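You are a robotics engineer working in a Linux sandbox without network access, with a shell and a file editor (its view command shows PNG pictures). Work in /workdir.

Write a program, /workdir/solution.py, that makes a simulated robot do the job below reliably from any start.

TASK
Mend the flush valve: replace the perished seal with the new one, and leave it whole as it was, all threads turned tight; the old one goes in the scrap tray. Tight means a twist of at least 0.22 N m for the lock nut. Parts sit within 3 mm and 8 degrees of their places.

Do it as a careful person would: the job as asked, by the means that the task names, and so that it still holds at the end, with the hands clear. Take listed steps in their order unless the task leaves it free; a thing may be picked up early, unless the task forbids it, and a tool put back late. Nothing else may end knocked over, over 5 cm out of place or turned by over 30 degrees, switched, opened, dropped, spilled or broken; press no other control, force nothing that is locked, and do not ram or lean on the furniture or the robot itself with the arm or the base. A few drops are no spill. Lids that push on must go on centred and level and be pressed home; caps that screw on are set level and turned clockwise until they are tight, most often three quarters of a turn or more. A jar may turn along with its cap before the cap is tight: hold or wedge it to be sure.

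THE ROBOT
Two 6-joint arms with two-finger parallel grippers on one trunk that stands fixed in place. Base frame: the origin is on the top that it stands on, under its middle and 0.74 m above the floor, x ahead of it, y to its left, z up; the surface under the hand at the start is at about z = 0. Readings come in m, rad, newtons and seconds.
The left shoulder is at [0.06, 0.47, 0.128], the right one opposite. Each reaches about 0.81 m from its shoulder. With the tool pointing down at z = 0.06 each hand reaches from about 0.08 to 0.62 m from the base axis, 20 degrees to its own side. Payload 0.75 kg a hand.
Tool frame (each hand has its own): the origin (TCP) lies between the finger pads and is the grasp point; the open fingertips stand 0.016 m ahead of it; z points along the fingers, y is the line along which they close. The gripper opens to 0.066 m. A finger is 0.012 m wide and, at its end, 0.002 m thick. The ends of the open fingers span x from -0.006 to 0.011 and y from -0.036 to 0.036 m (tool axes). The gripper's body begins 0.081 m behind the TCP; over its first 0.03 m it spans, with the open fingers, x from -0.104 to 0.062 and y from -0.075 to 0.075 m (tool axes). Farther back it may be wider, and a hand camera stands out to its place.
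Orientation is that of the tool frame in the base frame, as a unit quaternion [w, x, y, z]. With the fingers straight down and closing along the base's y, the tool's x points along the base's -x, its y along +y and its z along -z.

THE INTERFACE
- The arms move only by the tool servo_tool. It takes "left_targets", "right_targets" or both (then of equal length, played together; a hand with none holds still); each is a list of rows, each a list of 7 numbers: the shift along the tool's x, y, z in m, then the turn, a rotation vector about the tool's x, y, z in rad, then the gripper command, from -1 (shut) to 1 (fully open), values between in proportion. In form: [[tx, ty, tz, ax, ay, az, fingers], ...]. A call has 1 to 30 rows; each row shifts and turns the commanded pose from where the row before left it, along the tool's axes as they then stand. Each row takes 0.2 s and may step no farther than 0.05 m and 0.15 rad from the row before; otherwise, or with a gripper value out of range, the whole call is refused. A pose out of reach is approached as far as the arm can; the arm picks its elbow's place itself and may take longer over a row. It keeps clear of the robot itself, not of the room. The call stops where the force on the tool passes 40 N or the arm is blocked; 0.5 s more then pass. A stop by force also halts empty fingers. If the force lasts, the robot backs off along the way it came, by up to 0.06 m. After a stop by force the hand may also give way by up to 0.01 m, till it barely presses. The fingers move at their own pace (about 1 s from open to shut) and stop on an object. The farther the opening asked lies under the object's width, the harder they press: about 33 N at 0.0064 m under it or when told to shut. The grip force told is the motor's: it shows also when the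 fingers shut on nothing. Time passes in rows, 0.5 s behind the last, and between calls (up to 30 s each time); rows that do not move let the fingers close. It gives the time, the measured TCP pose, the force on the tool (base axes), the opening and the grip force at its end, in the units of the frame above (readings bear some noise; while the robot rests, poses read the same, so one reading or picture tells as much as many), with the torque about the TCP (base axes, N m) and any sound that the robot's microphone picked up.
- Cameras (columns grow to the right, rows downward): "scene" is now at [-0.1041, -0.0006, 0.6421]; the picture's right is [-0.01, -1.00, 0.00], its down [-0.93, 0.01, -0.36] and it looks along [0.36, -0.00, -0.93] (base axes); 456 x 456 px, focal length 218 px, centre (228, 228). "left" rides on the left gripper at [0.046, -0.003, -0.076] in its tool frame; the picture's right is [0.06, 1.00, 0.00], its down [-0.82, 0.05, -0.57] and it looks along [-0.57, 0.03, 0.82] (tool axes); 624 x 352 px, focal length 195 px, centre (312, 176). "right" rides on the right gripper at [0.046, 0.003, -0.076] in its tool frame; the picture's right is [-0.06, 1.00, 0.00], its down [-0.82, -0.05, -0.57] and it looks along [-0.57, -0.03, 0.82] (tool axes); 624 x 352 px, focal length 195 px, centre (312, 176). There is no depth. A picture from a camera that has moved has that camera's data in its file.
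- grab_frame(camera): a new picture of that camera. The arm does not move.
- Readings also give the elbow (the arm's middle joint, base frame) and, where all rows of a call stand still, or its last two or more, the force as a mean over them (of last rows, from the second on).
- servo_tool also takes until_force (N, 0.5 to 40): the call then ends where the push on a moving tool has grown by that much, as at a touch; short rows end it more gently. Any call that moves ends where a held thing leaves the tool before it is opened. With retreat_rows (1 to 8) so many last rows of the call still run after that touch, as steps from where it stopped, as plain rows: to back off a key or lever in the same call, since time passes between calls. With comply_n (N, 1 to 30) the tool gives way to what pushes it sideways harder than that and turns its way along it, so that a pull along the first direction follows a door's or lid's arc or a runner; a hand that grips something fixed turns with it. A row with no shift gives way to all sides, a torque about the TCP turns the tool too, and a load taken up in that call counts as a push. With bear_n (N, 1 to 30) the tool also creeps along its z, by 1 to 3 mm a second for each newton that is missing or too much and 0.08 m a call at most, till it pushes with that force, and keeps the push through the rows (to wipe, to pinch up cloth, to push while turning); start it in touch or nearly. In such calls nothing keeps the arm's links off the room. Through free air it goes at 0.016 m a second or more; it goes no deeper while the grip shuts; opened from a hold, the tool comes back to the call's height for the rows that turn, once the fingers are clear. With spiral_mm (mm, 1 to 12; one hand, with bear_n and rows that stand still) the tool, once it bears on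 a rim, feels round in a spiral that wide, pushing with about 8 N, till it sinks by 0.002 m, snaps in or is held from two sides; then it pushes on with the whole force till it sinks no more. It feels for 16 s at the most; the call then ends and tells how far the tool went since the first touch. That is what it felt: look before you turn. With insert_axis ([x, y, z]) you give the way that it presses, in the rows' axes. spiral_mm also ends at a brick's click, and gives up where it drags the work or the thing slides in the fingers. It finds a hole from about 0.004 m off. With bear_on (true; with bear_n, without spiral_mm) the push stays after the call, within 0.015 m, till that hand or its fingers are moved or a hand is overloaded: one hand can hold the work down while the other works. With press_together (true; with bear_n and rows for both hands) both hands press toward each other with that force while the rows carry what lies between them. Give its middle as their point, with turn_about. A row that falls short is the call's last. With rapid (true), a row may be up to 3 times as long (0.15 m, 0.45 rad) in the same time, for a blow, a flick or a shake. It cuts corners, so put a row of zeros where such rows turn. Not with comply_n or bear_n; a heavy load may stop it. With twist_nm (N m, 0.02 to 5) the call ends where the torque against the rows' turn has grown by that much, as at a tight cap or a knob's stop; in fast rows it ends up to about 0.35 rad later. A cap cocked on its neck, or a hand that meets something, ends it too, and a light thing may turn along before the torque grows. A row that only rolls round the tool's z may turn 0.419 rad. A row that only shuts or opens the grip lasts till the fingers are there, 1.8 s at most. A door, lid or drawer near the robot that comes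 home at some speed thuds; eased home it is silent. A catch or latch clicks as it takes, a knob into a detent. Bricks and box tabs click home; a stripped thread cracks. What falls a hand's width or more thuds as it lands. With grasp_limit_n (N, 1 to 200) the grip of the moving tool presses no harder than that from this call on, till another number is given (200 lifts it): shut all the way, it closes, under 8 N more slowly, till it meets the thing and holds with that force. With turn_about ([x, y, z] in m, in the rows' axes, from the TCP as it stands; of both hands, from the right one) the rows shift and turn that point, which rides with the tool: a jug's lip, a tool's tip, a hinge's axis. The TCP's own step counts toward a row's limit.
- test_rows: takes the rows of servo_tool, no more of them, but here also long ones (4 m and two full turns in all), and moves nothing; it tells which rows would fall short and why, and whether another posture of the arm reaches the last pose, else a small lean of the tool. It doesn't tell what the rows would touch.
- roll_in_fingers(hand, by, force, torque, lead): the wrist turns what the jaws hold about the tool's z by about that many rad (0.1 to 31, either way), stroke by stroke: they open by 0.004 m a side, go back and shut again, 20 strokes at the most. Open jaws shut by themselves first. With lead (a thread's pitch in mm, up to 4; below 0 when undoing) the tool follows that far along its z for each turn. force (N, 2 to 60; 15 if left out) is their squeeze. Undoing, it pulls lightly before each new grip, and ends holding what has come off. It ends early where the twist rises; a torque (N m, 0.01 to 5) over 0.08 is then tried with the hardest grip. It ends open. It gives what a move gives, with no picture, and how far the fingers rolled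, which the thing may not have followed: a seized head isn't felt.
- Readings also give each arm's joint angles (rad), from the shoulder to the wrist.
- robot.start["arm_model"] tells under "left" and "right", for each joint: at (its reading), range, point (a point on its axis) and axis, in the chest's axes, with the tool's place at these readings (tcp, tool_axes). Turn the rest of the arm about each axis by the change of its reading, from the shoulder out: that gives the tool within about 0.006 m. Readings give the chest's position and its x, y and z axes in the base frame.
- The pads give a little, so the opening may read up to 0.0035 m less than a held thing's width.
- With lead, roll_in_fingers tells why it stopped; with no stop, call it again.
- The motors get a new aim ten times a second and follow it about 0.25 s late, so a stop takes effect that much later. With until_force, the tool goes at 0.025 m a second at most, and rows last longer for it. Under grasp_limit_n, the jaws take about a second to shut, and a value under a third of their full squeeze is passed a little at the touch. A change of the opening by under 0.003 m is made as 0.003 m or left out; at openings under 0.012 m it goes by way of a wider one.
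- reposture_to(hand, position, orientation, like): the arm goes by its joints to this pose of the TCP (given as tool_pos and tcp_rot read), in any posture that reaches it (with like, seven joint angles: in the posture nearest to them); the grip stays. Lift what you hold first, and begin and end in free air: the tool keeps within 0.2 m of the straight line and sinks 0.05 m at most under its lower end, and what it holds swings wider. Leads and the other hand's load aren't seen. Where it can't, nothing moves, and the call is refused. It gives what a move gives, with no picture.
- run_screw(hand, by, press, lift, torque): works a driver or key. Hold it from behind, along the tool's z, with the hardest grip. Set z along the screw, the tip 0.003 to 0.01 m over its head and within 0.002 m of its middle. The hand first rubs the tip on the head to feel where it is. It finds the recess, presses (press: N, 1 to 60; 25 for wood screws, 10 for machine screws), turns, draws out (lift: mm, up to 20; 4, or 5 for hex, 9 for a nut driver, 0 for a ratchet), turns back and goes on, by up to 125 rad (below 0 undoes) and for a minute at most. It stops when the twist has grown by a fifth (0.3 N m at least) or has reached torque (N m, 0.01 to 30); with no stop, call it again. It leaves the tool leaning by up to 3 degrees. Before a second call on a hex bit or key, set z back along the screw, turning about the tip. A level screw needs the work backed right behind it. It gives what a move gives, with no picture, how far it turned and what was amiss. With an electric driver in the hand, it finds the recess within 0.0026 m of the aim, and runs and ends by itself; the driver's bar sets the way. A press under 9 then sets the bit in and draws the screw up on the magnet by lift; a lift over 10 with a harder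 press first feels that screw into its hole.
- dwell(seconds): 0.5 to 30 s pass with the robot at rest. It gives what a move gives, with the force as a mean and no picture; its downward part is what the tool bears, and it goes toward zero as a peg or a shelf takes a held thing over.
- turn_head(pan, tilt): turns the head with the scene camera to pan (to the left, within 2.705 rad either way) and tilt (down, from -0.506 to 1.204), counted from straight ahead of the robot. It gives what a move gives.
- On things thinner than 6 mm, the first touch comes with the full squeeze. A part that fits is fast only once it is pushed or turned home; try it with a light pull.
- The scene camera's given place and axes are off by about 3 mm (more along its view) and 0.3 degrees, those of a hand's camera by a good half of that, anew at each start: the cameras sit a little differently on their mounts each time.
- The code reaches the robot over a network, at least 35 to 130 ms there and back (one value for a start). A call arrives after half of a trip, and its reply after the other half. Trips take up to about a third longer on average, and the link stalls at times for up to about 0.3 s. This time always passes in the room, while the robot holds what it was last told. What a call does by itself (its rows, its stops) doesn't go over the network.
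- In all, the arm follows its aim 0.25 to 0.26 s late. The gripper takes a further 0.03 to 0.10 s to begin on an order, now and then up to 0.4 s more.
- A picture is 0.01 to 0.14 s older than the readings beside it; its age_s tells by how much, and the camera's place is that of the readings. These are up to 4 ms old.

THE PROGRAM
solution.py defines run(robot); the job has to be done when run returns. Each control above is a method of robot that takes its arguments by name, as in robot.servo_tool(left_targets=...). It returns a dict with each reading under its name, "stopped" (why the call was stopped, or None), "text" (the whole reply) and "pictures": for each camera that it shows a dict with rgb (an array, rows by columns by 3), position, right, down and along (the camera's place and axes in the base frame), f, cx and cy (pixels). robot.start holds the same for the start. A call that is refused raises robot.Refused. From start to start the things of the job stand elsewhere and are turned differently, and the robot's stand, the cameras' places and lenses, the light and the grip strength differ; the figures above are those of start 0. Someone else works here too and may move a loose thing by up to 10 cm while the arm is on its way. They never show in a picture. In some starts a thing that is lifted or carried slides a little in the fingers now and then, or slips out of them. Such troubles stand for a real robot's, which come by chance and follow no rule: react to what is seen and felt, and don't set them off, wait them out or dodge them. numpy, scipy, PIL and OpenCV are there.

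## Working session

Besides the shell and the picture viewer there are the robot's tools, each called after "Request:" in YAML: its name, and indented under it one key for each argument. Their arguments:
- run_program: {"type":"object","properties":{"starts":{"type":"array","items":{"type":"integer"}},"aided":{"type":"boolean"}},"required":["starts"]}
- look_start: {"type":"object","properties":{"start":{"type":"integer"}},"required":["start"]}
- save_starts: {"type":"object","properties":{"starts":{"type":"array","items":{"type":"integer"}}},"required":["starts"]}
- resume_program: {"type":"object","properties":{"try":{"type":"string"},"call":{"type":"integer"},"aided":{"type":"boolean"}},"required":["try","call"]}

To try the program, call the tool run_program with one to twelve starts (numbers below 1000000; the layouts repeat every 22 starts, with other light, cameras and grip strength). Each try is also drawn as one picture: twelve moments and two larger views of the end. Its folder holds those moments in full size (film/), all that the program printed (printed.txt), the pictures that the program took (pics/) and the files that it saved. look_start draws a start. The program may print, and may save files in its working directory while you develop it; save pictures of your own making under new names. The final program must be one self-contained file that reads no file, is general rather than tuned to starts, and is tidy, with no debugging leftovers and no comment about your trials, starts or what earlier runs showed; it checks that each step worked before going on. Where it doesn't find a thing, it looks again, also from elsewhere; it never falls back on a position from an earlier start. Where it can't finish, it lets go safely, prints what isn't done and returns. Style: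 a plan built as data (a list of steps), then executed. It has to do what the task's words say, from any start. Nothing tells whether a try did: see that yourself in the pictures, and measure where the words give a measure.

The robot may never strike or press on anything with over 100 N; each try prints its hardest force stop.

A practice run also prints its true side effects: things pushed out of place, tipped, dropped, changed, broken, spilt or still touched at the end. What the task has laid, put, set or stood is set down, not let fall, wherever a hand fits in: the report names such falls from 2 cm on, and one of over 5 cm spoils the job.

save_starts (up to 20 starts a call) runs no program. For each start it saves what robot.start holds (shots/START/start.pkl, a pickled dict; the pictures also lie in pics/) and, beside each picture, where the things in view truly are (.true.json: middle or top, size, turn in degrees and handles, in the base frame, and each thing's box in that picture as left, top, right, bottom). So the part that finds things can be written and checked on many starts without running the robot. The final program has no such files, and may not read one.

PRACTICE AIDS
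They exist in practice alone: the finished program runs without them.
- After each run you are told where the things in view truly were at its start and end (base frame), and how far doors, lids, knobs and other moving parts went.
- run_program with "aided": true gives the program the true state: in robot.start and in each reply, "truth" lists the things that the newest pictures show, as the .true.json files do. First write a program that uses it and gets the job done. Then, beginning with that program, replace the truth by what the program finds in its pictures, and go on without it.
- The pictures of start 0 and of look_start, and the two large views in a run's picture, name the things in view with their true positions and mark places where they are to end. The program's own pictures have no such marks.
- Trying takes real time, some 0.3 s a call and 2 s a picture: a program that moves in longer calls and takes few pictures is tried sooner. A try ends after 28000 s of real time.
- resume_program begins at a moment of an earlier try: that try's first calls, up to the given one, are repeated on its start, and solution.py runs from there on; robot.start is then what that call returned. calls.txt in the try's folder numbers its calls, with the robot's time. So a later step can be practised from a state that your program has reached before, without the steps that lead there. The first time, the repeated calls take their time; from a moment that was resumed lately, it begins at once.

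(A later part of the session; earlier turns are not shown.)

```bash
cd /workdir; ls; ls runs | tail -8; wc -l src/*; cat /tmp/drop3.py; cat dev/build.py
```

```text
alltruth.txt
dev
pics
runs
shots
solution.py
src
start0
018_start1
018_start10
018_start12
018_start19
018_start20
018_start4
019_start20
020_start20
  117 src/a_head.py
   61 src/b_shapes.py
   47 src/b_sizes.py
  188 src/c_fit.py
   69 src/d_find.py
   43 src/e_belief.py
  345 src/f_arm.py
  191 src/g_bench.py
  651 src/h_job.py
  101 src/z_dev.py
 1813 total


# dev only: lets parts fall at a random row of their carrying, to practise the recovery
_send, _take = Arm.send, Arm.take
D = {}
def take(arm, name, *a, **k):
    if D.get('rec') is not REC: D.clear(); D.update(rec=REC, rng=np.random.default_rng(int(REC.start['pictures']['scene']['rgb'][::9, ::9].astype(int).sum()) + SEED), done=set())
    _take(arm, name, *a, **k)
    step = max(k for k in SNAPS if k < 100); key = step, arm.hand; rng = D['rng']
    if key not in D['done']:
        D['done'].add(key); D[key] = [None]
        if rng.random() < CHANCE(step): D[key] = [int(ROW(rng))]
    D['left'] = D[key]
def send(arm, rows, **options):
    left = D.get('left', [None]); callers = [sys._getframe(k).f_code.co_name for k in range(1, 8)]
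    if arm.held and left[0] is not None and {'lift', 'travel', 'thread_on'} & set(callers):
        if left[0] < len(rows):
            k, left[0], name = left[0], None, arm.held
            rows = [list(r) for r in rows[:k + 1]]; rows[-1][6] = OPEN
            arm.opening = OPEN; arm.held = None
            _send(arm, rows); arm.lost[name] = arm.tool().p
            say('DROPPED', name, 'from', arm.tool().p * 1e3, callers[2:5])
            arm.start_afresh()
            raise Trouble('the %s was dropped for practice' % name)
        left[0] -= len(rows)
    return _send(arm, rows, **options)
Arm.send, Arm.take = send, take
_run2 = run
def run(robot): SNAPS.clear(); _run2(robot)
SEED = 0
CHANCE = lambda step: 0.85 * (step >= 8)
ROW = lambda rng: rng.integers(8, 60)
"""build.py [final] [last=N] [resume=RUN:STEP[:RECOVERY SNAPSHOT]] [out=FILE]"""
import sys, glob, pickle, base64
o = dict(a.split('=') if '=' in a else (a, 1) for a in sys.argv[1:])
s = ''.join(open(f).read() for f in sorted(glob.glob('/workdir/src/[a-y]*.py')))
if 'final' in o: s = ''.join(l for l in s.splitlines(True) if 'self.debug' not in l)
else:
    s += open('/workdir/src/z_dev.py').read()
    if 'last' in o: s += '\nLAST = %s\n' % o['last']
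    if 'resume' in o:
        run, step, *key = o['resume'].split(':'); n, b = pickle.load(open('/workdir/runs/%s/rec.pkl' % run, 'rb'))['snaps'][int((key or [step])[0])]
        s += '\nRESUME = (%s, %d, %r, %r)\n' % (step, n, base64.b64encode(b), bool(key)); print('resume at call', n)
    if 'extra' in o: s += open(o['extra']).read()
open(o.get('out', '/workdir/solution.py'), 'w').write(s)
```

```bash
cd /workdir; cat src/h_job.py
```

```text
# ---------------------------------------------------------------- the job

SLANT = 42 * DEG        # at this tilt the hand's body passes the rod while the fingers carry a seal along it
TILTS = (0, -25, 25, -50, 42, -130)  # degrees, for parts that have fallen; the last is for one that is upside down
SWING = 2.9             # how far the hand rolls to either side
FLAT = 30 * DEG         # from one flat of the nut to the next
TIGHT = 0.22            # N m
WRIST_FRICTION = 0.15   # N m of the torque reading, at the most
ABOVE_ROD = ROD_TOP + 0.022
PECKS = [np.zeros(3)] + [r * toward(2.4 * k) for r, count in ((0.0012, 5), (0.0022, 9)) for k in range(count)]


class Job:
    def __init__(self, robot):
        self.robot = robot
        belief = Belief()
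        self.bench = Bench(belief)
        self.right, self.left = self.arms = Arm(robot, 'right', belief), Arm(robot, 'left', belief)
        self.tilts_tried = set()

    # ---- getting about

    def other(self, arm):
        return self.left if arm is self.right else self.right

    @staticmethod
    def raised_clear(arm, pose, q, posts):
        """A pose and its joint angles, raised till the arm clears the posts and drawn in where it can't reach."""
        for _ in range(90):
            with suppress(Trouble):
                angles = arm.chain.inverse(pose, q)
                if angles[2] > 0.3:
                    if clearance(arm.balls(angles, arm.width), posts) >= 0.018:
                        return pose, angles
                    pose, q = pose + 0.005 * UP, angles
                    continue
            pose = pose + -0.005 * toward(arm.chain.radial(pose.p))
        raise Trouble('the %s hand finds no way' % arm.hand)

    def travel(self, arm, goal):
        """Takes the hand to a pose on a low way that clears everything, leaving and arriving vertically."""
        start, last = arm.tool(), arm.chain.posture(goal)
        if norm(flat(goal.p - start.p)) < 0.012 and norm(goal.minus(start)[3:]) < 0.1:
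            arm.move(goal)
            return
        posts = self.bench.posts() + [LOW_THINGS]
        count = int(max(norm(flat(goal.p - start.p)) / 0.025, norm(last - arm.q) / 0.15)) + 1
        way, q = [], arm.q
        for share in np.linspace(0, 1, count + 1):
            place = flat(start.p + share * (goal.p - start.p)) + min(start.p[2], goal.p[2]) * UP
            between = arm.chain.forward(arm.q + share * (last - arm.q))[0]
            pose = Pose(place, turn((arm.chain.radial(place) - arm.chain.radial(between.p)) * UP) @ between.R)
            pose, q = self.raised_clear(arm, pose, q, posts)
            way.append(pose)
        floor = np.array([pose.p[2] for pose in way])
        floor[[0, -1]] = np.maximum(floor[[0, -1]], (start.p[2], goal.p[2]))
        apart = abs(np.arange(count + 1)[:, None] - np.arange(count + 1))
        heights = (floor - 0.04 * np.maximum(apart - 1, 0)).max(1)
        way = [Pose(flat(pose.p) + z * UP, pose.R) for pose, z in zip(way, heights)]
        way[0], way[-1] = Pose(way[0].p, start.R), Pose(way[-1].p, goal.R)
        if arm.move(*way, goal, pace=0.03 if arm.held else 0.04):
            raise Trouble('the %s hand met something on its way' % arm.hand)

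    def withdraw(self, arm):
        place = arm.chain.points[0] * (1, 0.9, 0) + (0.24, 0, 0.32)
        if norm(arm.tool().p - place) > 0.12:
            self.travel(arm, Pose(place, hand_axes(arm.chain.radial(place))))

    def rise(self, arm, height):
        tool = arm.tool()
        if tool.p[2] < height - 0.005:
            arm.move(Pose(flat(tool.p) + height * UP, tool.R))

    def stance(self, arm, pose_for, heading, without, turns=range(-180, 180, 15), ample=0.03):
        """The heading near this one at which the arm has most room for a pose, and that room."""
        posts, best = self.bench.posts(without) + [MAST], (-np.inf, None, None)
        for extra in sorted(np.array(turns) * DEG, key=abs):
            if ample - 0.006 * abs(extra) <= best[0]:
                break
            pose = pose_for(heading + extra)
            if headroom(pose) < 0.006:
                continue
            try:
                q = arm.chain.posture(pose)
                arm.chain.posture(pose + 0.06 * UP)
            except Trouble:
                continue
            room = clearance(arm.balls(q, OPEN), posts)
            merit = min(room, ample) - 0.006 * abs(extra)
            if merit > best[0]:
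                best = merit, heading + extra, room
        if best[1] is None:
            raise Trouble('the %s hand cannot get there' % arm.hand)
        return best[1:]

    # ---- finding

    def scene(self, pan=0.0):
        self.robot.turn_head(pan=pan, tilt=1.2)
        picture = self.robot.grab_frame(camera='scene')['pictures']['scene']
        return View(picture, camera_pose(picture))

    def look(self, arm):
        threaded = arm.held and self.on_rod(arm)
        return arm.look(self.bench.screens(arm.held, arm.load().p[2]) if threaded else ())

    def look_from(self, arm, place, tilt=0.0):
        heading, room = self.stance(arm, lambda h: Pose(place, hand_axes(h, tilt)), arm.chain.radial(place), ())
        if room < 0.012:
            raise Trouble('there is no room for the %s hand' % arm.hand)
        self.withdraw(self.other(arm))
        self.travel(arm, Pose(place, hand_axes(heading, tilt)))
        return self.look(arm)

    def views_over(self, place, heights, tilt=0.0):
        """Views down on a place from the hand that is nearer, from those heights that it can get to."""
        arm = self.right if norm(flat(place) - SHOULDERS['right']) < 0.56 else self.left
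        for height in heights:
            with suppress(Trouble):
                yield self.look_from(arm, flat(place) + height * UP, tilt)

    def outlooks(self, last):
        """Pairs of a view and an area: around the place where a thing last was, then all over the table."""
        for view in self.views_over(last, [0.24]) if last is not None else ():
            yield view, distances(last) < 0.16
        for pan in (0.0, -0.6, 0.6):
            for arm in self.arms:
                self.withdraw(arm)
            yield self.scene(pan), True
        for place in ((0.3, -0.35), (0.15, -0.27), (0.26, -0.15), (0.02, -0.25), (0.28, 0.2)):
            for view in self.views_over(place, [0.26], 0.3):
                yield view, True

    def examine(self, name):
        """Looks down on a part from nearby to see how it lies."""
        height = PARTS[name].height
        place = self.bench.pose(name).carry(height / 2 * UP)
        return any(self.bench.search(view, name, distances(place) < 0.12)
                   for view in self.views_over(place, (0.07 + height, 0.13 + height, 0.24)))

    def seek(self, name):
        bench = self.bench
        last = bench.pose(name).p if name in bench.anchors else {**self.right.lost, **self.left.lost}.get(name)
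        for view, area in self.outlooks(last if name in PARTS else None):
            if bench.search(view, name, area) and (name not in PARTS or self.examine(name)):
                return
        if name in PARTS:
            bench.forget(name)
        raise Trouble('the %s was not found' % name)

    def approach(self, arm, name, pose_for):
        """Takes the hand to a pose near a thing and sees it from there, wherever it has got to."""
        for _ in range(6):
            if name not in self.bench.anchors:
                self.seek(name)
            self.withdraw(self.other(arm))
            self.travel(arm, pose_for())
            view = self.look(arm)
            if self.bench.sight(arm, view, name):
                if norm(pose_for().p - arm.tool().p) < 0.012:
                    return view
            elif not self.bench.search(view, name):
                self.seek(name)
        raise Trouble('the %s could not be made out' % name)

    def check(self, arm, name):
        view = self.look(arm)
        if not self.bench.sight(arm, view, name):
            raise Trouble('the %s is not where it was' % name)
        return view

    def look_down_rod(self):
        arm = self.right

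        def pose_for():
            top = self.bench.pose('stand').carry((ROD_TOP + 0.045) * UP)
            heading, _ = self.stance(arm, lambda h: Pose(top, hand_axes(h)), arm.chain.radial(top), ['stand'])
            return Pose(top, hand_axes(heading))

        return self.approach(arm, 'stand', pose_for)

    # ---- picking and putting

    def grasp(self, name, heading, tilt):
        """The tool's pose for taking a part where it lies, tilted this far from the part's axis."""
        pose, part = self.bench.pose(name), PARTS[name]
        axes = pose.tipping() @ hand_axes(heading, tilt)
        if tilt:
            waist = pose.carry(part.waist * UP)
            low = waist[2] - self.bench.ground(name) < 0.011
            return Pose(waist - axes @ ((0.0005, 0, 0.0125) if low else (0.003, 0, 0.008)), axes)
        return Pose(pose.carry(part.grip * UP) - axes[:, 0] * (0.005 if part.height < 0.01 else 0), axes)

    def choose_grasp(self, arm, name, wanted, shunned):
        """Heading and tilt for taking a part: the tilt that is wanted, unless the way it lies forbids it."""
        pose, on_rod = self.bench.pose(name), name in self.bench.built
        askance = pose.lean() > 0.13
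        fingertips, floor = both_fingers(FINGERTIP, OPEN) * MM, self.bench.ground(name) - 0.0035
        others = sorted(np.array(TILTS + (-70, -90) * (PARTS[name].height > 0.05)) * DEG, key=shunned.__contains__)
        choices = []
        for tilt in [wanted] * (not askance) + others * (not on_rod):
            heading = bearing(pose.R[:, 2]) if askance else arm.chain.radial(pose.p) - (np.pi / 2 if tilt else 0)
            turns = [a for a in range(-180, 180, 15) if not askance or abs(np.sin(a * DEG) * np.sin(pose.lean())) < 0.4
                     and self.grasp(name, heading + a * DEG, tilt).carry(fingertips)[:, 2].min() > floor]
            beyond = 0.06 * (on_rod and not tilt)
            with suppress(Trouble):
                heading, room = self.stance(arm, lambda h: self.grasp(name, h, tilt) + beyond * toward(h), heading,
                                            ['stand' if on_rod else name], turns)
                choices.append((room, heading, tilt))
                if room > 0.003:
                    break
        if not choices or max(choices)[0] < -0.008:
            raise Trouble('the %s hand cannot get at the %s' % (arm.hand, name))
        return max(choices)[1:]

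    def reach_for(self, arm, name, wanted=0.0):
        """Brings the open fingers round a part. Returns the tilt that the hand has to it."""
        bench, on_rod, shunned = self.bench, name in self.bench.built, set(self.tilts_tried)
        thing = 'stand' if on_rod else name
        heading = tilt = None

        def hover():
            nonlocal heading, tilt
            heading, tilt = self.choose_grasp(arm, name, wanted, shunned)
            self.tilts_tried.add(tilt)
            grasp = self.grasp(name, heading, tilt)
            return grasp + max(0.045, (ROD_TOP + 0.042 - grasp.p[2]) * on_rod) * UP

        arm.opening = min(PARTS[name].width + 0.03, OPEN)
        self.approach(arm, thing, hover)
        for height in (0.15, 0.08, 0.02) if on_rod and tilt else (0.025,):
            if self.grasp(name, heading, tilt).p[2] + height < arm.tool().p[2]:
                arm.move(self.grasp(name, heading, tilt) + height * UP, pace=0.02)
                self.check(arm, thing)
        goal = self.grasp(name, heading, tilt)
        if arm.move(goal, pace=0.012) or norm(arm.tool().p - goal.p) > 0.015:
            raise Trouble('the fingers do not get round the %s' % name)
        if bench.pose(name).carry(PARTS[name].waist * UP)[2] < bench.ground(name) + 0.0055 and 'seal' in name:
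            arm.press(max(arm.tool().p[2] - goal.p[2] - 0.0005, 0.0015))
        else:
            self.check(arm, thing)
            arm.settle(self.grasp(name, heading, tilt), within=0.0008)
        return tilt

    def seize(self, arm, name, wanted=0.0):
        if arm.held != name:
            tilt = self.reach_for(arm, name, wanted)
            arm.take(name, self.bench.pose(name), tilt)

    def pick(self, arm, name, tilt=0.0):
        """Takes a part at this tilt and lifts it. One that can only be taken otherwise is stood in the open first."""
        for _ in range(4):
            self.seize(arm, name, tilt)
            if arm.tilt == tilt:
                self.lift(arm)
                return
            self.park(arm)
        raise Trouble('the %s cannot be taken' % name)

    def lift(self, arm):
        """Lifts the held part clear of what it sat on."""
        bench, name, start = self.bench, arm.held, arm.load().p
        bench.forget(name)
        self.tilts_tried.clear()
        if not self.on_rod(arm):
            if name == 'new seal' and abs(start[2] - PEG_SHOULDER) < 0.005:
                bench.peg = start
            arm.move(arm.tool() + 0.03 * UP, pace=0.01)
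            self.look(arm)
            return
        bench.belief.loosen('stand', SETTLED * 0.2)
        for stride in [0.02] + [0.04 if arm.tilt else 0.2] * 7:
            height = min(arm.load().p[2] + stride, ABOVE_ROD)
            arm.move(self.over_rod(arm, height), pace=0.006 if arm.tilt else 0.01)
            if arm.load().p[2] < height - 0.006:
                arm.relax()
                raise Trouble('the %s sticks on the rod' % name)
            view = self.look(arm)
            if arm.load().p[2] > ABOVE_ROD - 0.008:
                return
            if arm.tilt:
                bench.sight(arm, view, 'stand')
        raise Trouble('the %s does not come off the rod' % name)

    def on_rod(self, arm):
        foot = arm.load().p
        return norm(flat(foot - self.bench.pose('stand').p)) < 0.012 and foot[2] < ABOVE_ROD - 0.008

    def over_rod(self, arm, height, aside=0.0):
        """The tool's pose, turned as it is, that has the held part's foot on the rod's axis."""
        return arm.tool() + (self.bench.pose('stand').carry(height * UP) + aside - arm.load().p)

    @staticmethod
    def carrying(arm, foot, heading):
        """The tool's pose that has the held part's foot here, and rights the part if it leans a little."""
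        axes, grip = hand_axes(heading, arm.tilt), arm.grip()
        if arm.tilt < -2:   # held from below, it goes on its side to be taken anew
            axes = hand_axes(heading, arm.tilt + np.pi / 2)
            return Pose(foot + PARTS[arm.held].width / 2 * UP - axes @ grip.p, axes)
        righting = np.cross(axes @ grip.R[:, 2], UP)
        limit = 3 * DEG if arm.tilt and PARTS[arm.held].height < 0.01 else 8 * DEG
        axes = turn(righting / max(norm(righting) / limit, 1)) @ axes
        return Pose(foot - axes @ grip.p, axes)

    def put(self, arm, foot, heading):
        """Stands the held part on a level surface and sees that it stays there."""
        name = arm.held
        self.travel(arm, self.carrying(arm, foot, heading) + 0.022 * UP)
< truncated lines 311-315 >
...ax(foot[2] - lowest, 0) * UP
        arm.move(goal + 0.004 * UP, pace=0.01)
        arm.move(goal + -0.0015 * UP, pace=0.003, touching=True)
        if arm.tool().p[2] > goal.p[2] + 0.010:
            self.bench.room[distances(foot) < 0.04] = 0
            raise Trouble('something is in the way of the %s' % name)
        load = arm.load()
        if load.lean() < 1:
            self.bench.lay(name, upright(flat(load.p) + foot[2] * UP, load.yaw()), spread(0.003, 0.0003, 0.003, 0))
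        else:
            self.bench.lay(name, load, TUMBLED)
        arm.let_go()
        arm.move(arm.tool() + 0.035 * UP, pace=0.015)
        self.check(arm, name)

    def put_aside(self, arm, cost, room):
        """Puts the held part on the bare spot of least cost where there is room for the hand."""
        for spot in self.bench.free_spots(cost, room):
            try:
                heading, spare = self.stance(arm, lambda h: self.carrying(arm, spot, h),
                                             arm.chain.radial(spot) - (np.pi / 2 if arm.tilt > 0 else 0), ())
            except Trouble:
                continue
            if spare > 0.015:
                self.put(arm, spot, heading)
                return
        raise Trouble('there is no room for the %s' % arm.held)

    def park(self, arm):
        """Lifts the held part and puts it down on the arm's side of the stand, well within its reach."""
        self.lift(arm)
        stand, shoulder = self.bench.pose('stand').p, SHOULDERS[arm.hand]
        awkward = np.maximum(abs(distances(shoulder) - 0.335) - 0.095, 0)
        aside = (CELLS[..., 1] - stand[1]) * np.sign(shoulder[1])
        suits = (awkward < 0.06) & (distances(stand) > 0.2) & (aside > 0.13) & (CELLS[..., 0] > 0.12)
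        cost = np.where(suits, distances(stand) + 2 * awkward, np.inf)
        self.put_aside(arm, cost, SHAPES[arm.held].drums[0, 0] + 0.035)

    # ---- working along the rod

    def thread_on(self, arm):
        """Slides the held part down the rod as far as it goes, feeling for the way in where it catches."""
        name, part = arm.held, PARTS[arm.held]

        def above(heading, aside):
            foot = self.bench.pose('stand').carry(ABOVE_ROD * UP)
            return self.carrying(arm, foot + aside * toward(heading), heading)

        heading = self.heading_at_rod(arm, lambda h: above(h, 0.06))
        self.approach(arm, 'stand', lambda: above(heading, 0.075 if arm.tilt else 0.06 if name == 'cage' else 0.045))
        if arm.askew():
            raise Trouble('the %s has shifted in the fingers' % name)
        arm.move(above(heading, 0.0), pace=0.02)
        offset = np.r_[self.bench.play.get('tube', (0, 0)), 0] if name in ('cage', 'float') else np.zeros(3)
        for gate in part.gates:
            arm.move(self.over_rod(arm, gate + 0.005, offset), pace=0.01)
            self.look(arm)
            arm.settle(self.over_rod(arm, gate + 0.004, offset), arm.grip().p)
            self.peck(arm, gate, offset)
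        while name != 'nut' and arm.load().p[2] > part.seat + 0.0025:
            height = max(arm.load().p[2] - 0.035, part.seat - 0.002)
            arm.move(self.over_rod(arm, height, offset), pace=0.0045, touching=True, until_force=22)
            if arm.load().p[2] > height + 0.0045:
                self.look(arm)
                if arm.load().p[2] > max(height + 0.0045, part.seat + 0.0025):
                    self.peck(arm, arm.load().p[2], offset)
        self.bench.belief.loosen('stand', SETTLED * 0.2)

    def peck(self, arm, gate, offset):
        """Dips the held part at one spot after another till its foot gets below this height."""
        drift, dip = np.zeros(3), 0.006 if arm.held == 'new seal' else 0.0075
        for spot in PECKS:
            low = self.over_rod(arm, gate - dip, offset + spot - drift)
            arm.move(low + (dip + 0.003) * UP, low, pace=0.004, touching=True)
            if arm.load().p[2] < gate - 0.45 * dip:
                return
            drift = (drift + flat(arm.tool().p - low.p)) / 2
        raise Trouble('the %s does not go down the rod' % arm.held)

    def heading_at_rod(self, arm, pose_for):
        """The heading for putting the held part on, which for a vertical hand turns it as it was on the stand."""
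        stand = self.bench.pose('stand')
        if arm.tilt:
            foot = stand.carry(PARTS[arm.held].seat * UP)
            across = arm.chain.radial(stand.p) - np.pi / 2
            return self.stance(arm, lambda h: self.carrying(arm, foot, h), across, ['stand'])[0]
        restoring = stand.yaw() - (Pose(R=hand_axes(0.0)) @ arm.grip()).yaw()
        return self.stance(arm, pose_for, restoring, ['stand'], range(-180, 180, 60), ample=0.008)[0]

    # ---- turning the nut

    def grip_nut(self, roll, ahead=0.0):
        """Takes the nut anew with the hand rolled to this angle, `ahead` of the axis of rolling."""
        arm, bench = self.right, self.bench
        if arm.held:
            arm.relax()
            arm.let_go()
        arm.roll(roll - arm.roll_angle())
        if not bench.gauge(self.check(arm, 'stand'), 'nut'):
            raise Trouble('the nut is not on the rod')
        heading = arm.tool().yaw() + np.pi
        arm.settle(self.grasp('nut', heading, 0.0) + ahead * toward(heading), (0, 0, 0.011))
        arm.take('nut', bench.pose('nut'), hardest=True)

    def turn_nut(self, angle, **options):
        """Turns the held nut; above zero is down the thread. Returns why it was stopped, if it was."""
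        arm = self.right
        before = arm.roll_angle()
        self.bench.belief.loosen('stand', SETTLED)
        stopped = arm.roll(angle, **options)
        self.bench.built['nut'] -= (arm.roll_angle() - before) / (2 * np.pi) * PITCH
        return stopped

    def turns_lightly(self):
        self.turn_nut(-0.3)
        return abs(self.right.twist()) < WRIST_FRICTION + 0.08

    def break_free(self):
        """Short strokes, each from a fresh grip, till the nut turns lightly and the stand stays."""
        arm, bench, depth = self.right, self.bench, 0.0015
        for count in range(10):
            self.grip_nut(SWING - 0.3 * count, ahead=0.002)
            yaw = bench.pose('stand').yaw()
            arm.press(depth)
            light = self.turns_lightly() and self.turns_lightly()
            self.check(arm, 'stand')
            turned = wrap(bench.pose('stand').yaw() - yaw)
            if turned > 0.12:
                self.turn_nut(turned, pace=0.06)
                depth = min(depth + 0.004, 0.012)
            arm.relax()
            if light and turned <= 0.12:
                return
        raise Trouble('the nut does not come loose')

    def comes_off(self):
        arm = self.right
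        for _ in range(2):
            height = arm.tool().p[2]
            arm.press(-0.003)
            if arm.tool().p[2] < height + 0.0012 or arm.force[2] < -9.5:
                arm.relax()
                return False
        return True

    # ---- the actions of the plan

    def survey(self, name):
        for arm in self.arms:
            self.withdraw(arm)
        view = self.scene()
        if self.bench.room is None:
            self.bench.room = elbow_room(view)
        if not self.bench.search(view, name):
            self.seek(name)

    def unscrew(self, name):
        arm, bench = self.right, self.bench
        if name not in bench.built:
            return
        self.reach_for(arm, name)
        fallen_back = bench.built[name] > PARTS[name].seat + 0.0065
        if not fallen_back:
            self.break_free()
        for _ in range(14):
            self.grip_nut(SWING)
            if fallen_back and self.comes_off():
                return
            self.turn_nut(-SWING - arm.roll_angle())
            if bench.built[name] > PARTS[name].seat + 0.006 and self.comes_off():
                return
        raise Trouble('the nut does not come off')

    def take_off(self, name):
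        for _ in range(4):
            self.seize(self.right, name)
            self.park(self.right)
            if self.bench.pose(name).lean() < 1:
                return
        raise Trouble('the %s cannot be stood up' % name)

    def bring(self, name, taker, reach):
        """Has the other hand lay a part where both can take it, unless it lies within this reach."""
        bench, giver = self.bench, self.other(taker)
        if name not in (*bench.built, *bench.anchors, giver.held, taker.held):
            self.seek(name)
        if taker.held or name in bench.anchors and norm(flat(bench.pose(name).p) - SHOULDERS[taker.hand]) < reach:
            return
        self.pick(giver, name, giver.tilt if giver.held else SLANT * (name in bench.built))
        suits = ((distances(SHOULDERS[giver.hand]) < 0.66) & (distances(SHOULDERS[taker.hand]) < 0.555)
                 & (elbow_room(self.scene()) >= 0.06))
        self.put_aside(giver, np.where(suits, distances((0.3, 0.0)), np.inf), 0.06)

    def to_left(self, name):
        self.bring(name, self.left, 0.56)

    def to_right(self, name):
        if name not in self.bench.built:
            self.bring(name, self.right, 0.66)

    def scrap(self, name):
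        """Sets a part down in the tray; one that has merely fallen in is taken up and set down again."""
        arm, bench = self.left, self.bench

        def heading():
            tray = bench.pose('tray')
            radial = arm.chain.radial(tray.p)
            return radial + wrap(2 * (tray.yaw() + np.pi / 2 - radial)) / 2

        if not bench.in_tray(name) or arm.lost.pop(name, None) is not None:
            self.pick(arm, name)
            self.approach(arm, 'tray', lambda: self.carrying(arm, bench.pose('tray').p + 0.075 * UP, heading()))
            self.put(arm, flat(bench.pose('tray').p) + TRAY_FLOOR * UP, heading())
        self.withdraw(arm)

    def put_on(self, name):
        arm, bench = self.right, self.bench
        if bench.home(name) or name == 'nut' and name in bench.built:
            return
        self.pick(arm, name, SLANT if name == 'new seal' else 0.0)
        self.thread_on(arm)
        bench.built[name] = arm.load().p[2]
        arm.let_go()
        arm.move(arm.tool() + 0.02 * UP, pace=0.01)
        if not bench.gauge(self.check(arm, 'stand'), name) or not (name == 'nut' or bench.home(name)):
            raise Trouble('the %s is not home' % name)
        if name != 'nut':
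            bench.built[name] = PARTS[name].seat

    def screw_on(self, name):
        arm, bench = self.right, self.bench
        self.reach_for(arm, name)
        for _ in range(14):
            self.grip_nut(-SWING)
            arm.press(0.0025)
            free = min((bench.built[name] - PARTS[name].seat - 0.0008) / PITCH * 2 * np.pi, SWING - arm.roll_angle())
            stopped = free > 0.4 and self.turn_nut(free, twist_nm=0.2)
            if not stopped and SWING - arm.roll_angle() > 0.1:
                stopped = self.turn_nut(SWING - arm.roll_angle(), pace=0.1, twist_nm=0.15)
            if stopped and bench.built[name] < PARTS[name].seat + 0.0015:
                return
        raise Trouble('the nut does not run down the thread')

    def tighten(self, name):
        """Turns the nut on in small steps, by its flats, well past the twist that counts as tight."""
        arm, bench, needed, depth = self.right, self.bench, TIGHT + WRIST_FRICTION, 0.002
        for _ in range(4):
            self.grip_nut(arm.roll_angle() % FLAT, ahead=0.002)
            yaw = bench.pose('stand').yaw()
            arm.press(depth)
            twists = [0.0, 0.0]
            while len(twists) < 14 and twists[-2] < needed + 0.1:
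                self.turn_nut(0.02)
                twists = sorted(twists + [arm.twist()])
            arm.relax()
            arm.let_go()
            if twists[-2] > needed and bench.home(name):
                return
            self.check(arm, 'stand')
            if wrap(yaw - bench.pose('stand').yaw()) > 0.08:
                depth += 0.004
        raise Trouble('the nut does not get tight')

    def inspect(self, name):
        view = self.look_down_rod()
        if not self.bench.gauge(view, name) or not self.bench.home(name):
            raise Trouble('the %s is not home' % name)
        for arm in self.arms:
            self.withdraw(arm)

    # ---- when an attempt has failed

    def recover(self, name):
        """Frees the hands that hold nothing, and finds out whether the part has ended up on the rod."""
        bench = self.bench
        if self.right.held == 'nut' and self.on_rod(self.right) and self.right.load().p[2] < ROD_TOP - 0.003:
            bench.built['nut'] = self.right.load().p[2]
            self.right.let_go()
        for arm in self.arms:
            if not arm.held:
                arm.set_opening(OPEN)
                self.rise(arm, 0.13)
                continue
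            self.look(arm)
            if arm.askew():
                self.park(arm)
        if name not in PARTS or name in bench.anchors or any(arm.held for arm in self.arms):
            return
        bench.forget(name)
        bench.search_rod(self.look_down_rod(), name)

    def give_up(self):
        """Sets down what the hands hold and takes them away."""
        for arm in self.arms:
            with suppress(Trouble):
                if arm.held:
                    self.park(arm)
            with suppress(Trouble):
                arm.let_go()
                self.withdraw(arm)


Step = namedtuple('Step', 'aim thing actions')
PLAN = [
    *[Step('find the ' + name, name, [Job.survey]) for name in ('stand', 'new seal', 'tray')],
    Step('unscrew the nut and take it off', 'nut', [Job.unscrew, Job.to_right, Job.take_off]),
    *[Step('take off the ' + name, name, [Job.to_right, Job.take_off]) for name in ('head', 'float', 'cage', 'tube')],
    Step('put the old seal in the scrap tray', 'old seal', [Job.to_left, Job.scrap]),
    *[Step('put on the ' + name, name, [Job.to_right, Job.put_on])
      for name in ('new seal', 'tube', 'cage', 'float', 'head')],
    Step('screw the nut on tight', 'nut', [Job.to_right, Job.put_on, Job.screw_on, Job.tighten, Job.inspect]),
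]
ATTEMPTS = 6


def carry_out(job, step):
    """Tries a step till it has worked. Every action skips what it finds done already."""
    for attempt in range(ATTEMPTS):
        try:
            if attempt:
                job.recover(step.thing)
            for action in step.actions:
                action(job, step.thing)
            return True
        except Trouble as trouble:
            print('While trying to %s: %s.' % (step.aim, trouble))
    return False


def run(robot):
    job = Job(robot)
    for index, step in enumerate(PLAN):
        if not carry_out(job, step):
            job.give_up()
            print('Not done:', '; '.join(left.aim for left in PLAN[index:]) + '.')
            return
    print('The valve has its new seal and its nut is tight; the old seal is in the scrap tray.')
```

```bash
cd /workdir; sed -n 305,320p src/h_job.py; cat src/a_head.py src/f_arm.py
```

```text
        return Pose(foot - axes @ grip.p, axes)

    def put(self, arm, foot, heading):
        """Stands the held part on a level surface and sees that it stays there."""
        name = arm.held
        self.travel(arm, self.carrying(arm, foot, heading) + 0.022 * UP)
        self.look(arm)
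        goal = self.carrying(arm, foot, heading)
        rim = arm.grip().carry(arc(SHAPES[name].drums[0, 0], 0.0)[0])
        lowest = goal.carry(np.vstack([rim, both_fingers(FINGERTIP, arm.width) * MM]))[:, 2].min()
        goal = goal + max(foot[2] - lowest, 0) * UP
        arm.move(goal + 0.004 * UP, pace=0.01)
        arm.move(goal + -0.0015 * UP, pace=0.003, touching=True)
        if arm.tool().p[2] > goal.p[2] + 0.010:
            self.bench.room[distances(foot) < 0.04] = 0
            raise Trouble('something is in the way of the %s' % name)
"""Mends a flush valve: strips it down, swaps the seal, builds it up again and tightens the nut.

Everything is located by fitting the outlines of the known parts to the camera pictures. The
same fits teach a Kalman filter how far each arm truly is from its joint readings.
"""
from collections import namedtuple
from contextlib import suppress
from itertools import product

import cv2
import numpy as np
from scipy.linalg import block_diag
from scipy.ndimage import gaussian_filter1d
from scipy.spatial.transform import Rotation

cv2.setNumThreads(1)
MM = 1e-3
DEG = np.pi / 180
UP = np.array([0.0, 0.0, 1.0])


# ---------------------------------------------------------------- geometry

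def turn(vector):
    return cv2.Rodrigues(np.asarray(vector, float))[0]


def turn_of(matrix):
    return Rotation.from_matrix(matrix).as_rotvec()


def norm(vector):
    return float(np.linalg.norm(vector))


def flat(point):
    return np.array([point[0], point[1], 0.0])


def bearing(vector):
    return float(np.arctan2(vector[1], vector[0]))


def wrap(angle):
    return (angle + np.pi) % (2 * np.pi) - np.pi


def toward(heading):
    return np.array([np.cos(heading), np.sin(heading), 0.0])


def squared_up(matrix):
    u, _, vt = np.linalg.svd(np.array(matrix, float))
    return u @ vt


def cross_matrix(v):
    return np.array([[0, -v[2], v[1]], [v[2], 0, -v[0]], [-v[1], v[0], 0]])


def lever(arm):
    """Carries a small (shift, turn) about one point over to the point that lies `arm` from it."""
    return np.block([[np.eye(3), -cross_matrix(arm)], [np.zeros((3, 3)), np.eye(3)]])


def carried(cov, arm):
    return lever(arm) @ cov @ lever(arm).T


def spread(shift, rise, tilt, spin):
    """Covariance of a pose from its sideways, upward, tilting and spinning deviations."""
    return np.diag(np.array([shift, shift, rise, tilt, tilt, spin]) ** 2) + 1e-12 * np.eye(6)


class Pose:
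    """A place p with axes R."""

    def __init__(self, p=(0, 0, 0), R=None):
        self.p = np.array(p, float)
        self.R = np.eye(3) if R is None else np.array(R, float)

    def __matmul__(self, other):
        return Pose(self.p + self.R @ other.p, self.R @ other.R)

    def __add__(self, shift):
        return Pose(self.p + shift, self.R)

    def inverse(self):
        return Pose(-self.R.T @ self.p, self.R.T)

    def carry(self, points):
        return points @ self.R.T + self.p

    def nudged(self, delta):
        return Pose(self.p + delta[:3], turn(delta[3:]) @ self.R)

    def minus(self, other):
        return np.r_[self.p - other.p, turn_of(self.R @ other.R.T)]

    def lean(self):
        return float(np.arccos(np.clip(self.R[2, 2], -1, 1)))

    def tipping(self):
        """The shortest turn that takes the vertical to the z axis."""
        return turn(self.lean() * toward(bearing(self.R[:, 2]) + np.pi / 2))

    def yaw(self):
        return bearing(self.R[:, 0])


def upright(place, yaw=0.0):
    return Pose(place, turn(yaw * UP))


def hand_axes(heading, tilt=0.0):
    """Fingers down, the camera side facing away from `heading`; a tilt leans that side upward."""
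    return turn([0, 0, heading]) @ turn([0, tilt, 0]) @ np.diag([-1.0, 1.0, -1.0])


# ---------------------------------------------------------------- the arms

JOINTS = [0, 1, 3, 4, 5, 6]
DEAD_BAND = np.array([5.5, 9.0, 8.5, 2.0, 3.5, 5.0]) / 1000
OPEN = 0.066

# One finger in mm, from its inner face: the edges that the hand's camera sees, and its hull.
FINGER_EDGES = np.array([
    [(8.37, 3.11, 13.81), (17.41, 22.13, -30.51)], [(9.08, 0.15, 15.73), (2.1, 0.01, 15.52)],
    [(-2.17, 0.22, 13.55), (-24.49, 6.31, -47.93)], [(12.27, 8.26, -45.89), (19.29, 9.42, -53.59)],
    [(16.62, 9.1, -55.04), (2.11, 8.53, -55.34)], [(6.8, 4.07, -25.52), (8.1, 8.52, -41.64)]])
FINGER_HULL = np.array([(9, 0, 16), (8, 3, 15), (-3, 0, 15), (-25, 6, -48), (8, 4, -25), (18, 23, -30),
                        (20, 9, -54), (22, 45, -45), (-25, 45, -60)])
FINGERTIP = np.array([(10, 0, 15.5), (0.5, 0, 15.5), (-2.5, 0, 13.5)])

# Balls (x, y, z, radius) in mm that enclose a finger and the rest of the hand.
FINGER_BALLS = np.array([(4, 2, 9, 7), (1, 6, -8, 11), (-2, 12, -30, 18), (0, 22, -58, 26)])
HAND_BALLS = np.array([(-80, 0, -125, 29), (-40, 0, -110, 29), (0, -48, -105, 27), (0, 0, -108, 27),
                       (0, 48, -105, 27), (44, 0, -95, 19), (0, 0, -155, 40)])


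class Trouble(Exception):
    """An attempt went wrong."""


def both_fingers(points, width):
    """Points of one finger, in mm, set out on both fingers at this opening."""
    right = np.array(points, float)
    right[..., 1] += width / 2 / MM
    left = right.copy()
    left[..., 1] *= -1
    return np.concatenate([right, left])


def headroom(tool):
    """How far the hand's body is above the table."""
    return (tool.carry(HAND_BALLS[:, :3] * MM)[:, 2] - HAND_BALLS[:, 3] * MM).min()


class Chain:
    """The kinematics of one arm."""

    def __init__(self, start, hand):
        model, chest = start['arm_model'][hand], np.array(start['chest position'])
        self.at, self.range, points, axes = (np.array(model[key])[JOINTS] for key in ('at', 'range', 'point', 'axis'))
        self.points, self.axes = points + chest, axes / np.linalg.norm(axes, axis=1, keepdims=True)
        self.tool = Pose(model['tcp'] + chest, squared_up(model['tool_axes']).T)
        self.roll_sense = np.sign(self.axes[5] @ self.tool.R[:, 2])

    def forward(self, q):
        """The tool's pose, its Jacobian and a point on each joint."""
        link, axes, points = Pose(), np.zeros((6, 3)), np.zeros((6, 3))
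        for j, (axis, point) in enumerate(zip(self.axes, self.points)):
            axes[j], points[j] = link.R @ axis, link.carry(point)
            swing = turn(axis * (q[j] - self.at[j]))
            link = link @ Pose(point - swing @ point, swing)
        tool = link @ self.tool
        return tool, np.vstack([np.cross(axes, tool.p - points).T, axes.T]), points

    def inverse(self, pose, q):
        for _ in range(30):
            tool, jacobian, _ = self.forward(q)
            miss = pose.minus(tool)
            if norm(miss) < 2e-5:
                return q
            step = np.linalg.solve(jacobian.T @ jacobian + 1e-5 * np.eye(6), jacobian.T @ miss)
            q = q + step * min(1, 0.3 / abs(step).max())
        raise Trouble('a pose is out of reach')

    def radial(self, point):
        return bearing(point - self.points[0])

    def posture(self, pose):
        """The joint angles for a pose, with the elbow up and the wrist bent down."""
        q = np.array([self.axes[0, 2] * self.radial(pose.p), 0.3, 1.4, 0, 1.4, 0])
        q[5] = self.roll_sense * bearing(self.forward(q)[0].R.T @ pose.R[:, 0])
        q = self.inverse(pose, q)
        q[5] = wrap(q[5])
        within = (q > self.range[:, 0] + 0.08).all() and (q < self.range[:, 1] - 0.08).all()
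        if not (within and 0.3 < q[2] < 2.6 and q[4] > 0.35):
            raise Trouble('a pose is awkward for the arm')
        return q

    def loads(self, q):
        """Roughly, the torque of the arm's weight on each joint."""
        tool, jacobian, points = self.forward(q)
        weights = [(1, (points[1] + points[2]) / 2, 9.8), (2, (points[2] + points[4]) / 2, 9.8),
                   (5, (points[4] + tool.p) / 2 - 0.01 * tool.R[:, 0], 8.8)]
        return sum((jacobian[3:].T * np.cross(centre - points, -weight * UP)).sum(1) * (np.arange(6) <= last)
                   for last, centre, weight in weights)


class Arm:
    """An arm whose poses are the true ones as far as they are known, and the camera on its hand.

    The joints stick, so each one is aimed past its goal by half of its dead band; `middle` is how
    far the aim lies from a joint when it rests in the middle of that band.
    """

    LOCAL = spread(0.0006, 0.0006, 0.003, 0.003)
    JITTER = spread(0.00015, 0.0002, 0.0015, 0.0015)

    def __init__(self, robot, hand, belief):
        self.robot, self.hand, self.belief = robot, hand, belief
        self.chain, self.opening, self.lost = Chain(robot.start, hand), OPEN, {}
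        self.read(robot.start)
        self.start_afresh()
        self.held = self.span = self.tilt = self.hold = self.usual_hold = self.first_hold = None
        belief.reset((hand, 'offset'), np.diag([14, 8, 12, 35, 16, 45]) ** 2 / 1e6, [0, 0, 0.01, 0, 0, 0])
        belief.reset((hand, 'flex'), np.diag([1, 1, 2, 6, 4, 2]) ** 2 / 1e6, [0, 0, -0.002, 0, 0.008, 0])
        belief.reset((hand, 'local'), self.LOCAL)
        self.find_mount()

    def start_afresh(self):
        """Counts further rows from where the arm rests, for when its aim isn't known."""
        self.aim, self.command = self.q, self.chain.forward(self.q)[0]
        self.middle, self.fresh = np.zeros(6), True

    def read(self, reply):
        self.q = np.array(reply[self.hand + '_joint angles'])[JOINTS]
        self.force, self.torque = (np.array(reply[self.hand + key]) for key in ('_contact_force', '_ft_torque'))
        self.width, self.squeeze = reply[self.hand + '_grip_width'], reply[self.hand + '_grip_force']

    def twist(self):
        """The torque against a clockwise roll, friction of the wrist included."""
        return -self.torque @ self.chain.forward(self.q)[0].R[:, 2]

    def find_mount(self):
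        """Finds where the camera sits on the hand from the fingers' outline in its first picture."""
        start = self.robot.start
        picture, quaternion = start['pictures'][self.hand], start[self.hand + '_tcp_rot']
        tool = Pose(start[self.hand + '_tool_pos'], Rotation.from_quat(np.roll(quaternion, -1)).as_matrix())
        told = tool.inverse() @ camera_pose(picture)
        fingers = Shape(lines=both_fingers(FINGER_EDGES, self.width), pace=1.5)
        prior = spread(0.002, 0.002, 0.003, 0.003)
        fit = Fit(View(picture, told), [(fingers, 0)], Pose(), carried(prior, -told.p))
        self.camera_seat = fit.pose.inverse() @ told if fit.overall > 0.6 else told
        self.belief.reset((self.hand, 'mount'), spread(0.0004, 0.0007, 0.002, 0.002) if fit.overall > 0.6 else prior)

    # ---- where the hand truly is

    def error(self, q):
        return self.belief[self.hand, 'offset'] + self.belief[self.hand, 'flex'] * self.chain.loads(q)

    def tool(self):
        return self.chain.forward(self.q + self.error(self.q))[0].nudged(self.belief[self.hand, 'local'])

    def mount(self):
        return self.camera_seat.nudged(self.belief[self.hand, 'mount'])

    def camera(self):
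        return self.tool() @ self.mount()

    def grip(self):
        """The held thing's pose in the tool frame."""
        return self.mount() @ self.hold

    def load(self):
        """The held thing's pose."""
        return self.camera() @ self.hold

    def joints(self, pose, near):
        """The readings at which the tool truly has this pose."""
        error = self.error(near)
        true = self.chain.inverse(pose.nudged(-self.belief[self.hand, 'local']), near + error)
        return true - self.error(true - error)

    def slopes(self, point):
        """How this arm's errors displace a thing that its camera sees at `point`."""
        tool, jacobian, _ = self.chain.forward(self.q + self.error(self.q))
        back = -lever(point - tool.p)
        return {(self.hand, 'offset'): back @ jacobian, (self.hand, 'flex'): back @ jacobian * self.chain.loads(self.q),
                (self.hand, 'local'): back,
                (self.hand, 'mount'): -lever(point - self.camera().p) @ block_diag(tool.R, tool.R)}

    def balls(self, q, width):
        """Balls (x, y, z, radius) that enclose the forearm, the hand and what it holds."""
        tool, _, points = self.chain.forward(q)
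        hand = np.vstack([HAND_BALLS, both_fingers(FINGER_BALLS, width)]) * MM
        if self.held:
            rim = arc(SHAPES[self.held].drums[0, 0] - 0.006, 0.006)[0][::6]
            hand = np.vstack([hand, np.c_[self.grip().carry(rim), np.full(len(rim), 0.007)]])
        forearm = np.c_[np.linspace(points[2], points[4], 7), np.full(7, 0.036)]
        return np.vstack([forearm, np.c_[tool.carry(hand[:, :3]), hand[:, 3]]])

    # ---- moving

    def send(self, rows, **options):
        """Plays rows of (shift, turn, opening). Returns why they were stopped, if they were."""
        before = self.q
        rows = [[*map(float, row[:6]), float(np.clip(row[6] / (OPEN / 2) - 1, -1, 1))] for row in rows]
        for first in range(0, len(rows), 30):
            try:
                reply = self.robot.servo_tool(**{self.hand + '_targets': rows[first:first + 30]}, **options)
            except self.robot.Refused as refusal:
                self.start_afresh()
                raise Trouble('a move was refused (%s)' % refusal) from refusal
            self.read(reply)
            if reply['stopped']:
                break
        keep = np.exp(-norm((self.q - before)[:5]) / 0.8)
        self.belief.loosen((self.hand, 'local'), (1 - keep ** 2) * self.LOCAL, keep)
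        if reply['stopped'] or 'out of reach' in reply['text'] or abs(self.aim - self.middle - self.q)[:5].max() > 0.08:
            self.start_afresh()
        if self.held and (self.width < self.span - 0.005 or 'left the tool' in reply['text']):
            name, self.held = self.held, None
            self.lost[name] = self.tool().p
            raise Trouble('the %s slipped out of the fingers' % name)
        return reply['stopped']

    def follow(self, goals, touching=False, **options):
        """Moves the joints through these angles, against their friction."""
        rows, at, way, aim = [], self.q, np.zeros(6), self.q + self.middle
        for goal in goals:
            moves = abs(goal - at) > 0.0012
            way, at = np.where(moves, np.sign(goal - at), way), np.where(moves, goal, at)
            aim = np.where(way != 0, goal + self.middle + way * DEAD_BAND, aim)
            start, step = self.command, self.chain.forward(aim)[0].minus(self.command)
            count = int(max(norm(step[:3]) / 0.048, norm(step[3:]) / 0.147)) + 1
            for k in range(1, count + 1):
                pose = start.nudged(step * k / count)
                row = self.command.inverse() @ pose
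                rows.append([*row.p, *turn_of(row.R), self.opening])
                self.command = pose
        before, self.aim = self.q, aim
        stopped = self.send(rows, **options)
        was, now, wanted = (self.chain.forward(q)[0].p[2] for q in (before, self.q, goals[-1]))
        arrived = abs(now - wanted) < 0.1 * abs(was - wanted)
        unloaded = self.fresh and abs(now - was) > 0.015 and abs(self.force[2]) < 6.5
        if not stopped and (not touching or arrived or unloaded):
            self.learn_middle(self.q - before, way)
        return stopped

    def learn_middle(self, travel, way):
        lag = self.aim - self.q
        trust = 0.9 if self.fresh else min(0.4 + 3 * norm(travel), 0.9)
        moved = (abs(travel) > 0.0015) & (way != 0)
        self.middle = self.middle + trust * moved * (lag - way * DEAD_BAND - self.middle)
        self.middle = np.clip(self.middle, lag - DEAD_BAND - 0.003, lag + DEAD_BAND + 0.003)
        self.fresh = self.fresh and not moved[1:3].all()

    def move(self, *poses, pace=0.03, touching=False, **options):
        """Takes the tool in straight lines through these poses, by `pace` in each row at most."""
        goals, here, q = [], self.tool(), self.q
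        for pose in poses:
            way = pose.minus(here)
            count = int(max(norm(way[:3]) / pace, norm(way[3:]) / 0.13)) + 1
            for k in range(1, count + 1):
                q = self.joints(here.nudged(way * k / count), q)
                goals.append(q)
            here = pose
        return self.follow(goals, touching, **options)

    def settle(self, goal, tip=(0, 0, 0), within=0.0006):
        """Corrects until the point `tip` of the tool lies where the goal has it; the wrist does the fine work."""
        for count in range(6):
            tool = self.tool()
            point = tool.carry(np.array(tip))
            miss = goal.carry(np.array(tip)) - point
            level = abs(miss[2]) < 0.0018 and norm(goal.minus(tool)[3:5]) < 0.016
            if level and norm(miss[:2]) < within + 0.00015 * count:
                return
            if level and norm(miss[:2]) < 0.0018:
                wrist = (lever(point - tool.p) @ self.chain.forward(self.q)[1])[:2, 3:5]
                step = np.linalg.solve(wrist.T @ wrist + 1e-3 * np.eye(2), wrist.T @ miss[:2])
                self.follow([self.q + np.r_[0, 0, 0, step, 0]])
            else:
                self.move(goal)

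    def press(self, depth):
        """Aims this far below where the tool rests, which pushes with about 2 N for each mm."""
        return self.move(self.tool() + -depth * UP, touching=True)

    def relax(self):
        self.follow([self.q])

    def roll_angle(self):
        return self.chain.roll_sense * self.q[5]

    def roll(self, angle, pace=0.41, **options):
        """Turns the hand about the tool's z; above zero is clockwise, seen from the wrist."""
        count = int(abs(angle) / pace) + 1
        self.aim = self.aim + np.r_[np.zeros(5), self.chain.roll_sense * angle]
        self.command = self.command @ Pose(R=turn(angle * UP))
        return self.send([[0, 0, 0, 0, 0, angle / count, self.opening]] * count, **options)

    def set_opening(self, opening):
        self.opening = min(opening, OPEN)
        self.send([[0, 0, 0, 0, 0, 0, self.opening]])

    def take(self, name, pose, tilt=0.0, hardest=False):
        """Shuts the fingers on a part that lies at this pose, the hand being tilted so far from its axis."""
        width = PARTS[name].width
        self.set_opening(0.0 if hardest else width - 0.010)
        if self.squeeze < 10 or not -0.0055 < self.width - width < 0.003:
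            self.set_opening(width + 0.016)
            raise Trouble('the fingers missed the %s' % name)
        grip = self.tool().inverse() @ pose
        grip.p[1] -= grip.carry(PARTS[name].waist * UP)[1]
        self.held, self.span, self.tilt = name, self.width, tilt
        self.hold = self.usual_hold = self.first_hold = self.mount().inverse() @ grip

    def askew(self):
        """Whether the held part has slid or swung in the fingers by more than can be made up for."""
        change = self.first_hold.inverse() @ self.hold
        return norm(change.p) > 0.008 or change.lean() > 8 * DEG

    def let_go(self):
        name, self.held = self.held, None
        if name:
            self.set_opening(PARTS[name].width + 0.014)

    # ---- looking

    def look(self, screens=()):
        """A view from the hand with the fingers and their load marked; the load's pose is measured anew."""
        view = View(self.robot.grab_frame(camera=self.hand)['pictures'][self.hand], self.camera())
        view.cover(self.tool(), np.split(both_fingers(FINGER_HULL, self.width) * MM, 2), margin=2)
        if self.held:
            self.measure_load(view, [(SHAPES[self.held], 0), *screens])
            view.cover(self.load(), SHAPES[self.held].hulls())
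        return view

    def measure_load(self, view, stack):
        """Fits the held part where it usually is, or else where it may have slid or swung to."""
        tool, usual = self.tool(), view.camera @ self.usual_hold

        def slack(*deviations):
            axes = block_diag(tool.R, tool.R)
            return carried(axes @ np.diag(deviations) ** 2 @ axes.T, usual.p - tool.p)

        fit = Fit(view, stack, usual, slack(0.0015, 0.0006, 0.0015, 0.006, 0.025, 0.006))
        if fit.overall < 0.8 or fit.surprise > 8:
            loose = slack(0.0045, 0.0018, 0.0045, 0.012, 0.04, 0.012)
            slid = max((Fit(view, stack, usual + drop * UP, loose) for drop in np.arange(-0.024, 0.007, 0.006)),
                       key=lambda each: each.sharpness)
            swung = wide_fit(view, stack, usual, slack(0.003, 0.001, 0.003, 0.01, 0.25, 0.01))
            rival = swung if swung.overall > slid.overall + 0.12 else slid
            if rival.overall > max(0.75, fit.overall - 0.03):
                fit, self.usual_hold = rival, view.camera.inverse() @ rival.pose
        self.debug = fit
        if fit.overall > 0.7:
            self.hold = view.camera.inverse() @ fit.pose
```

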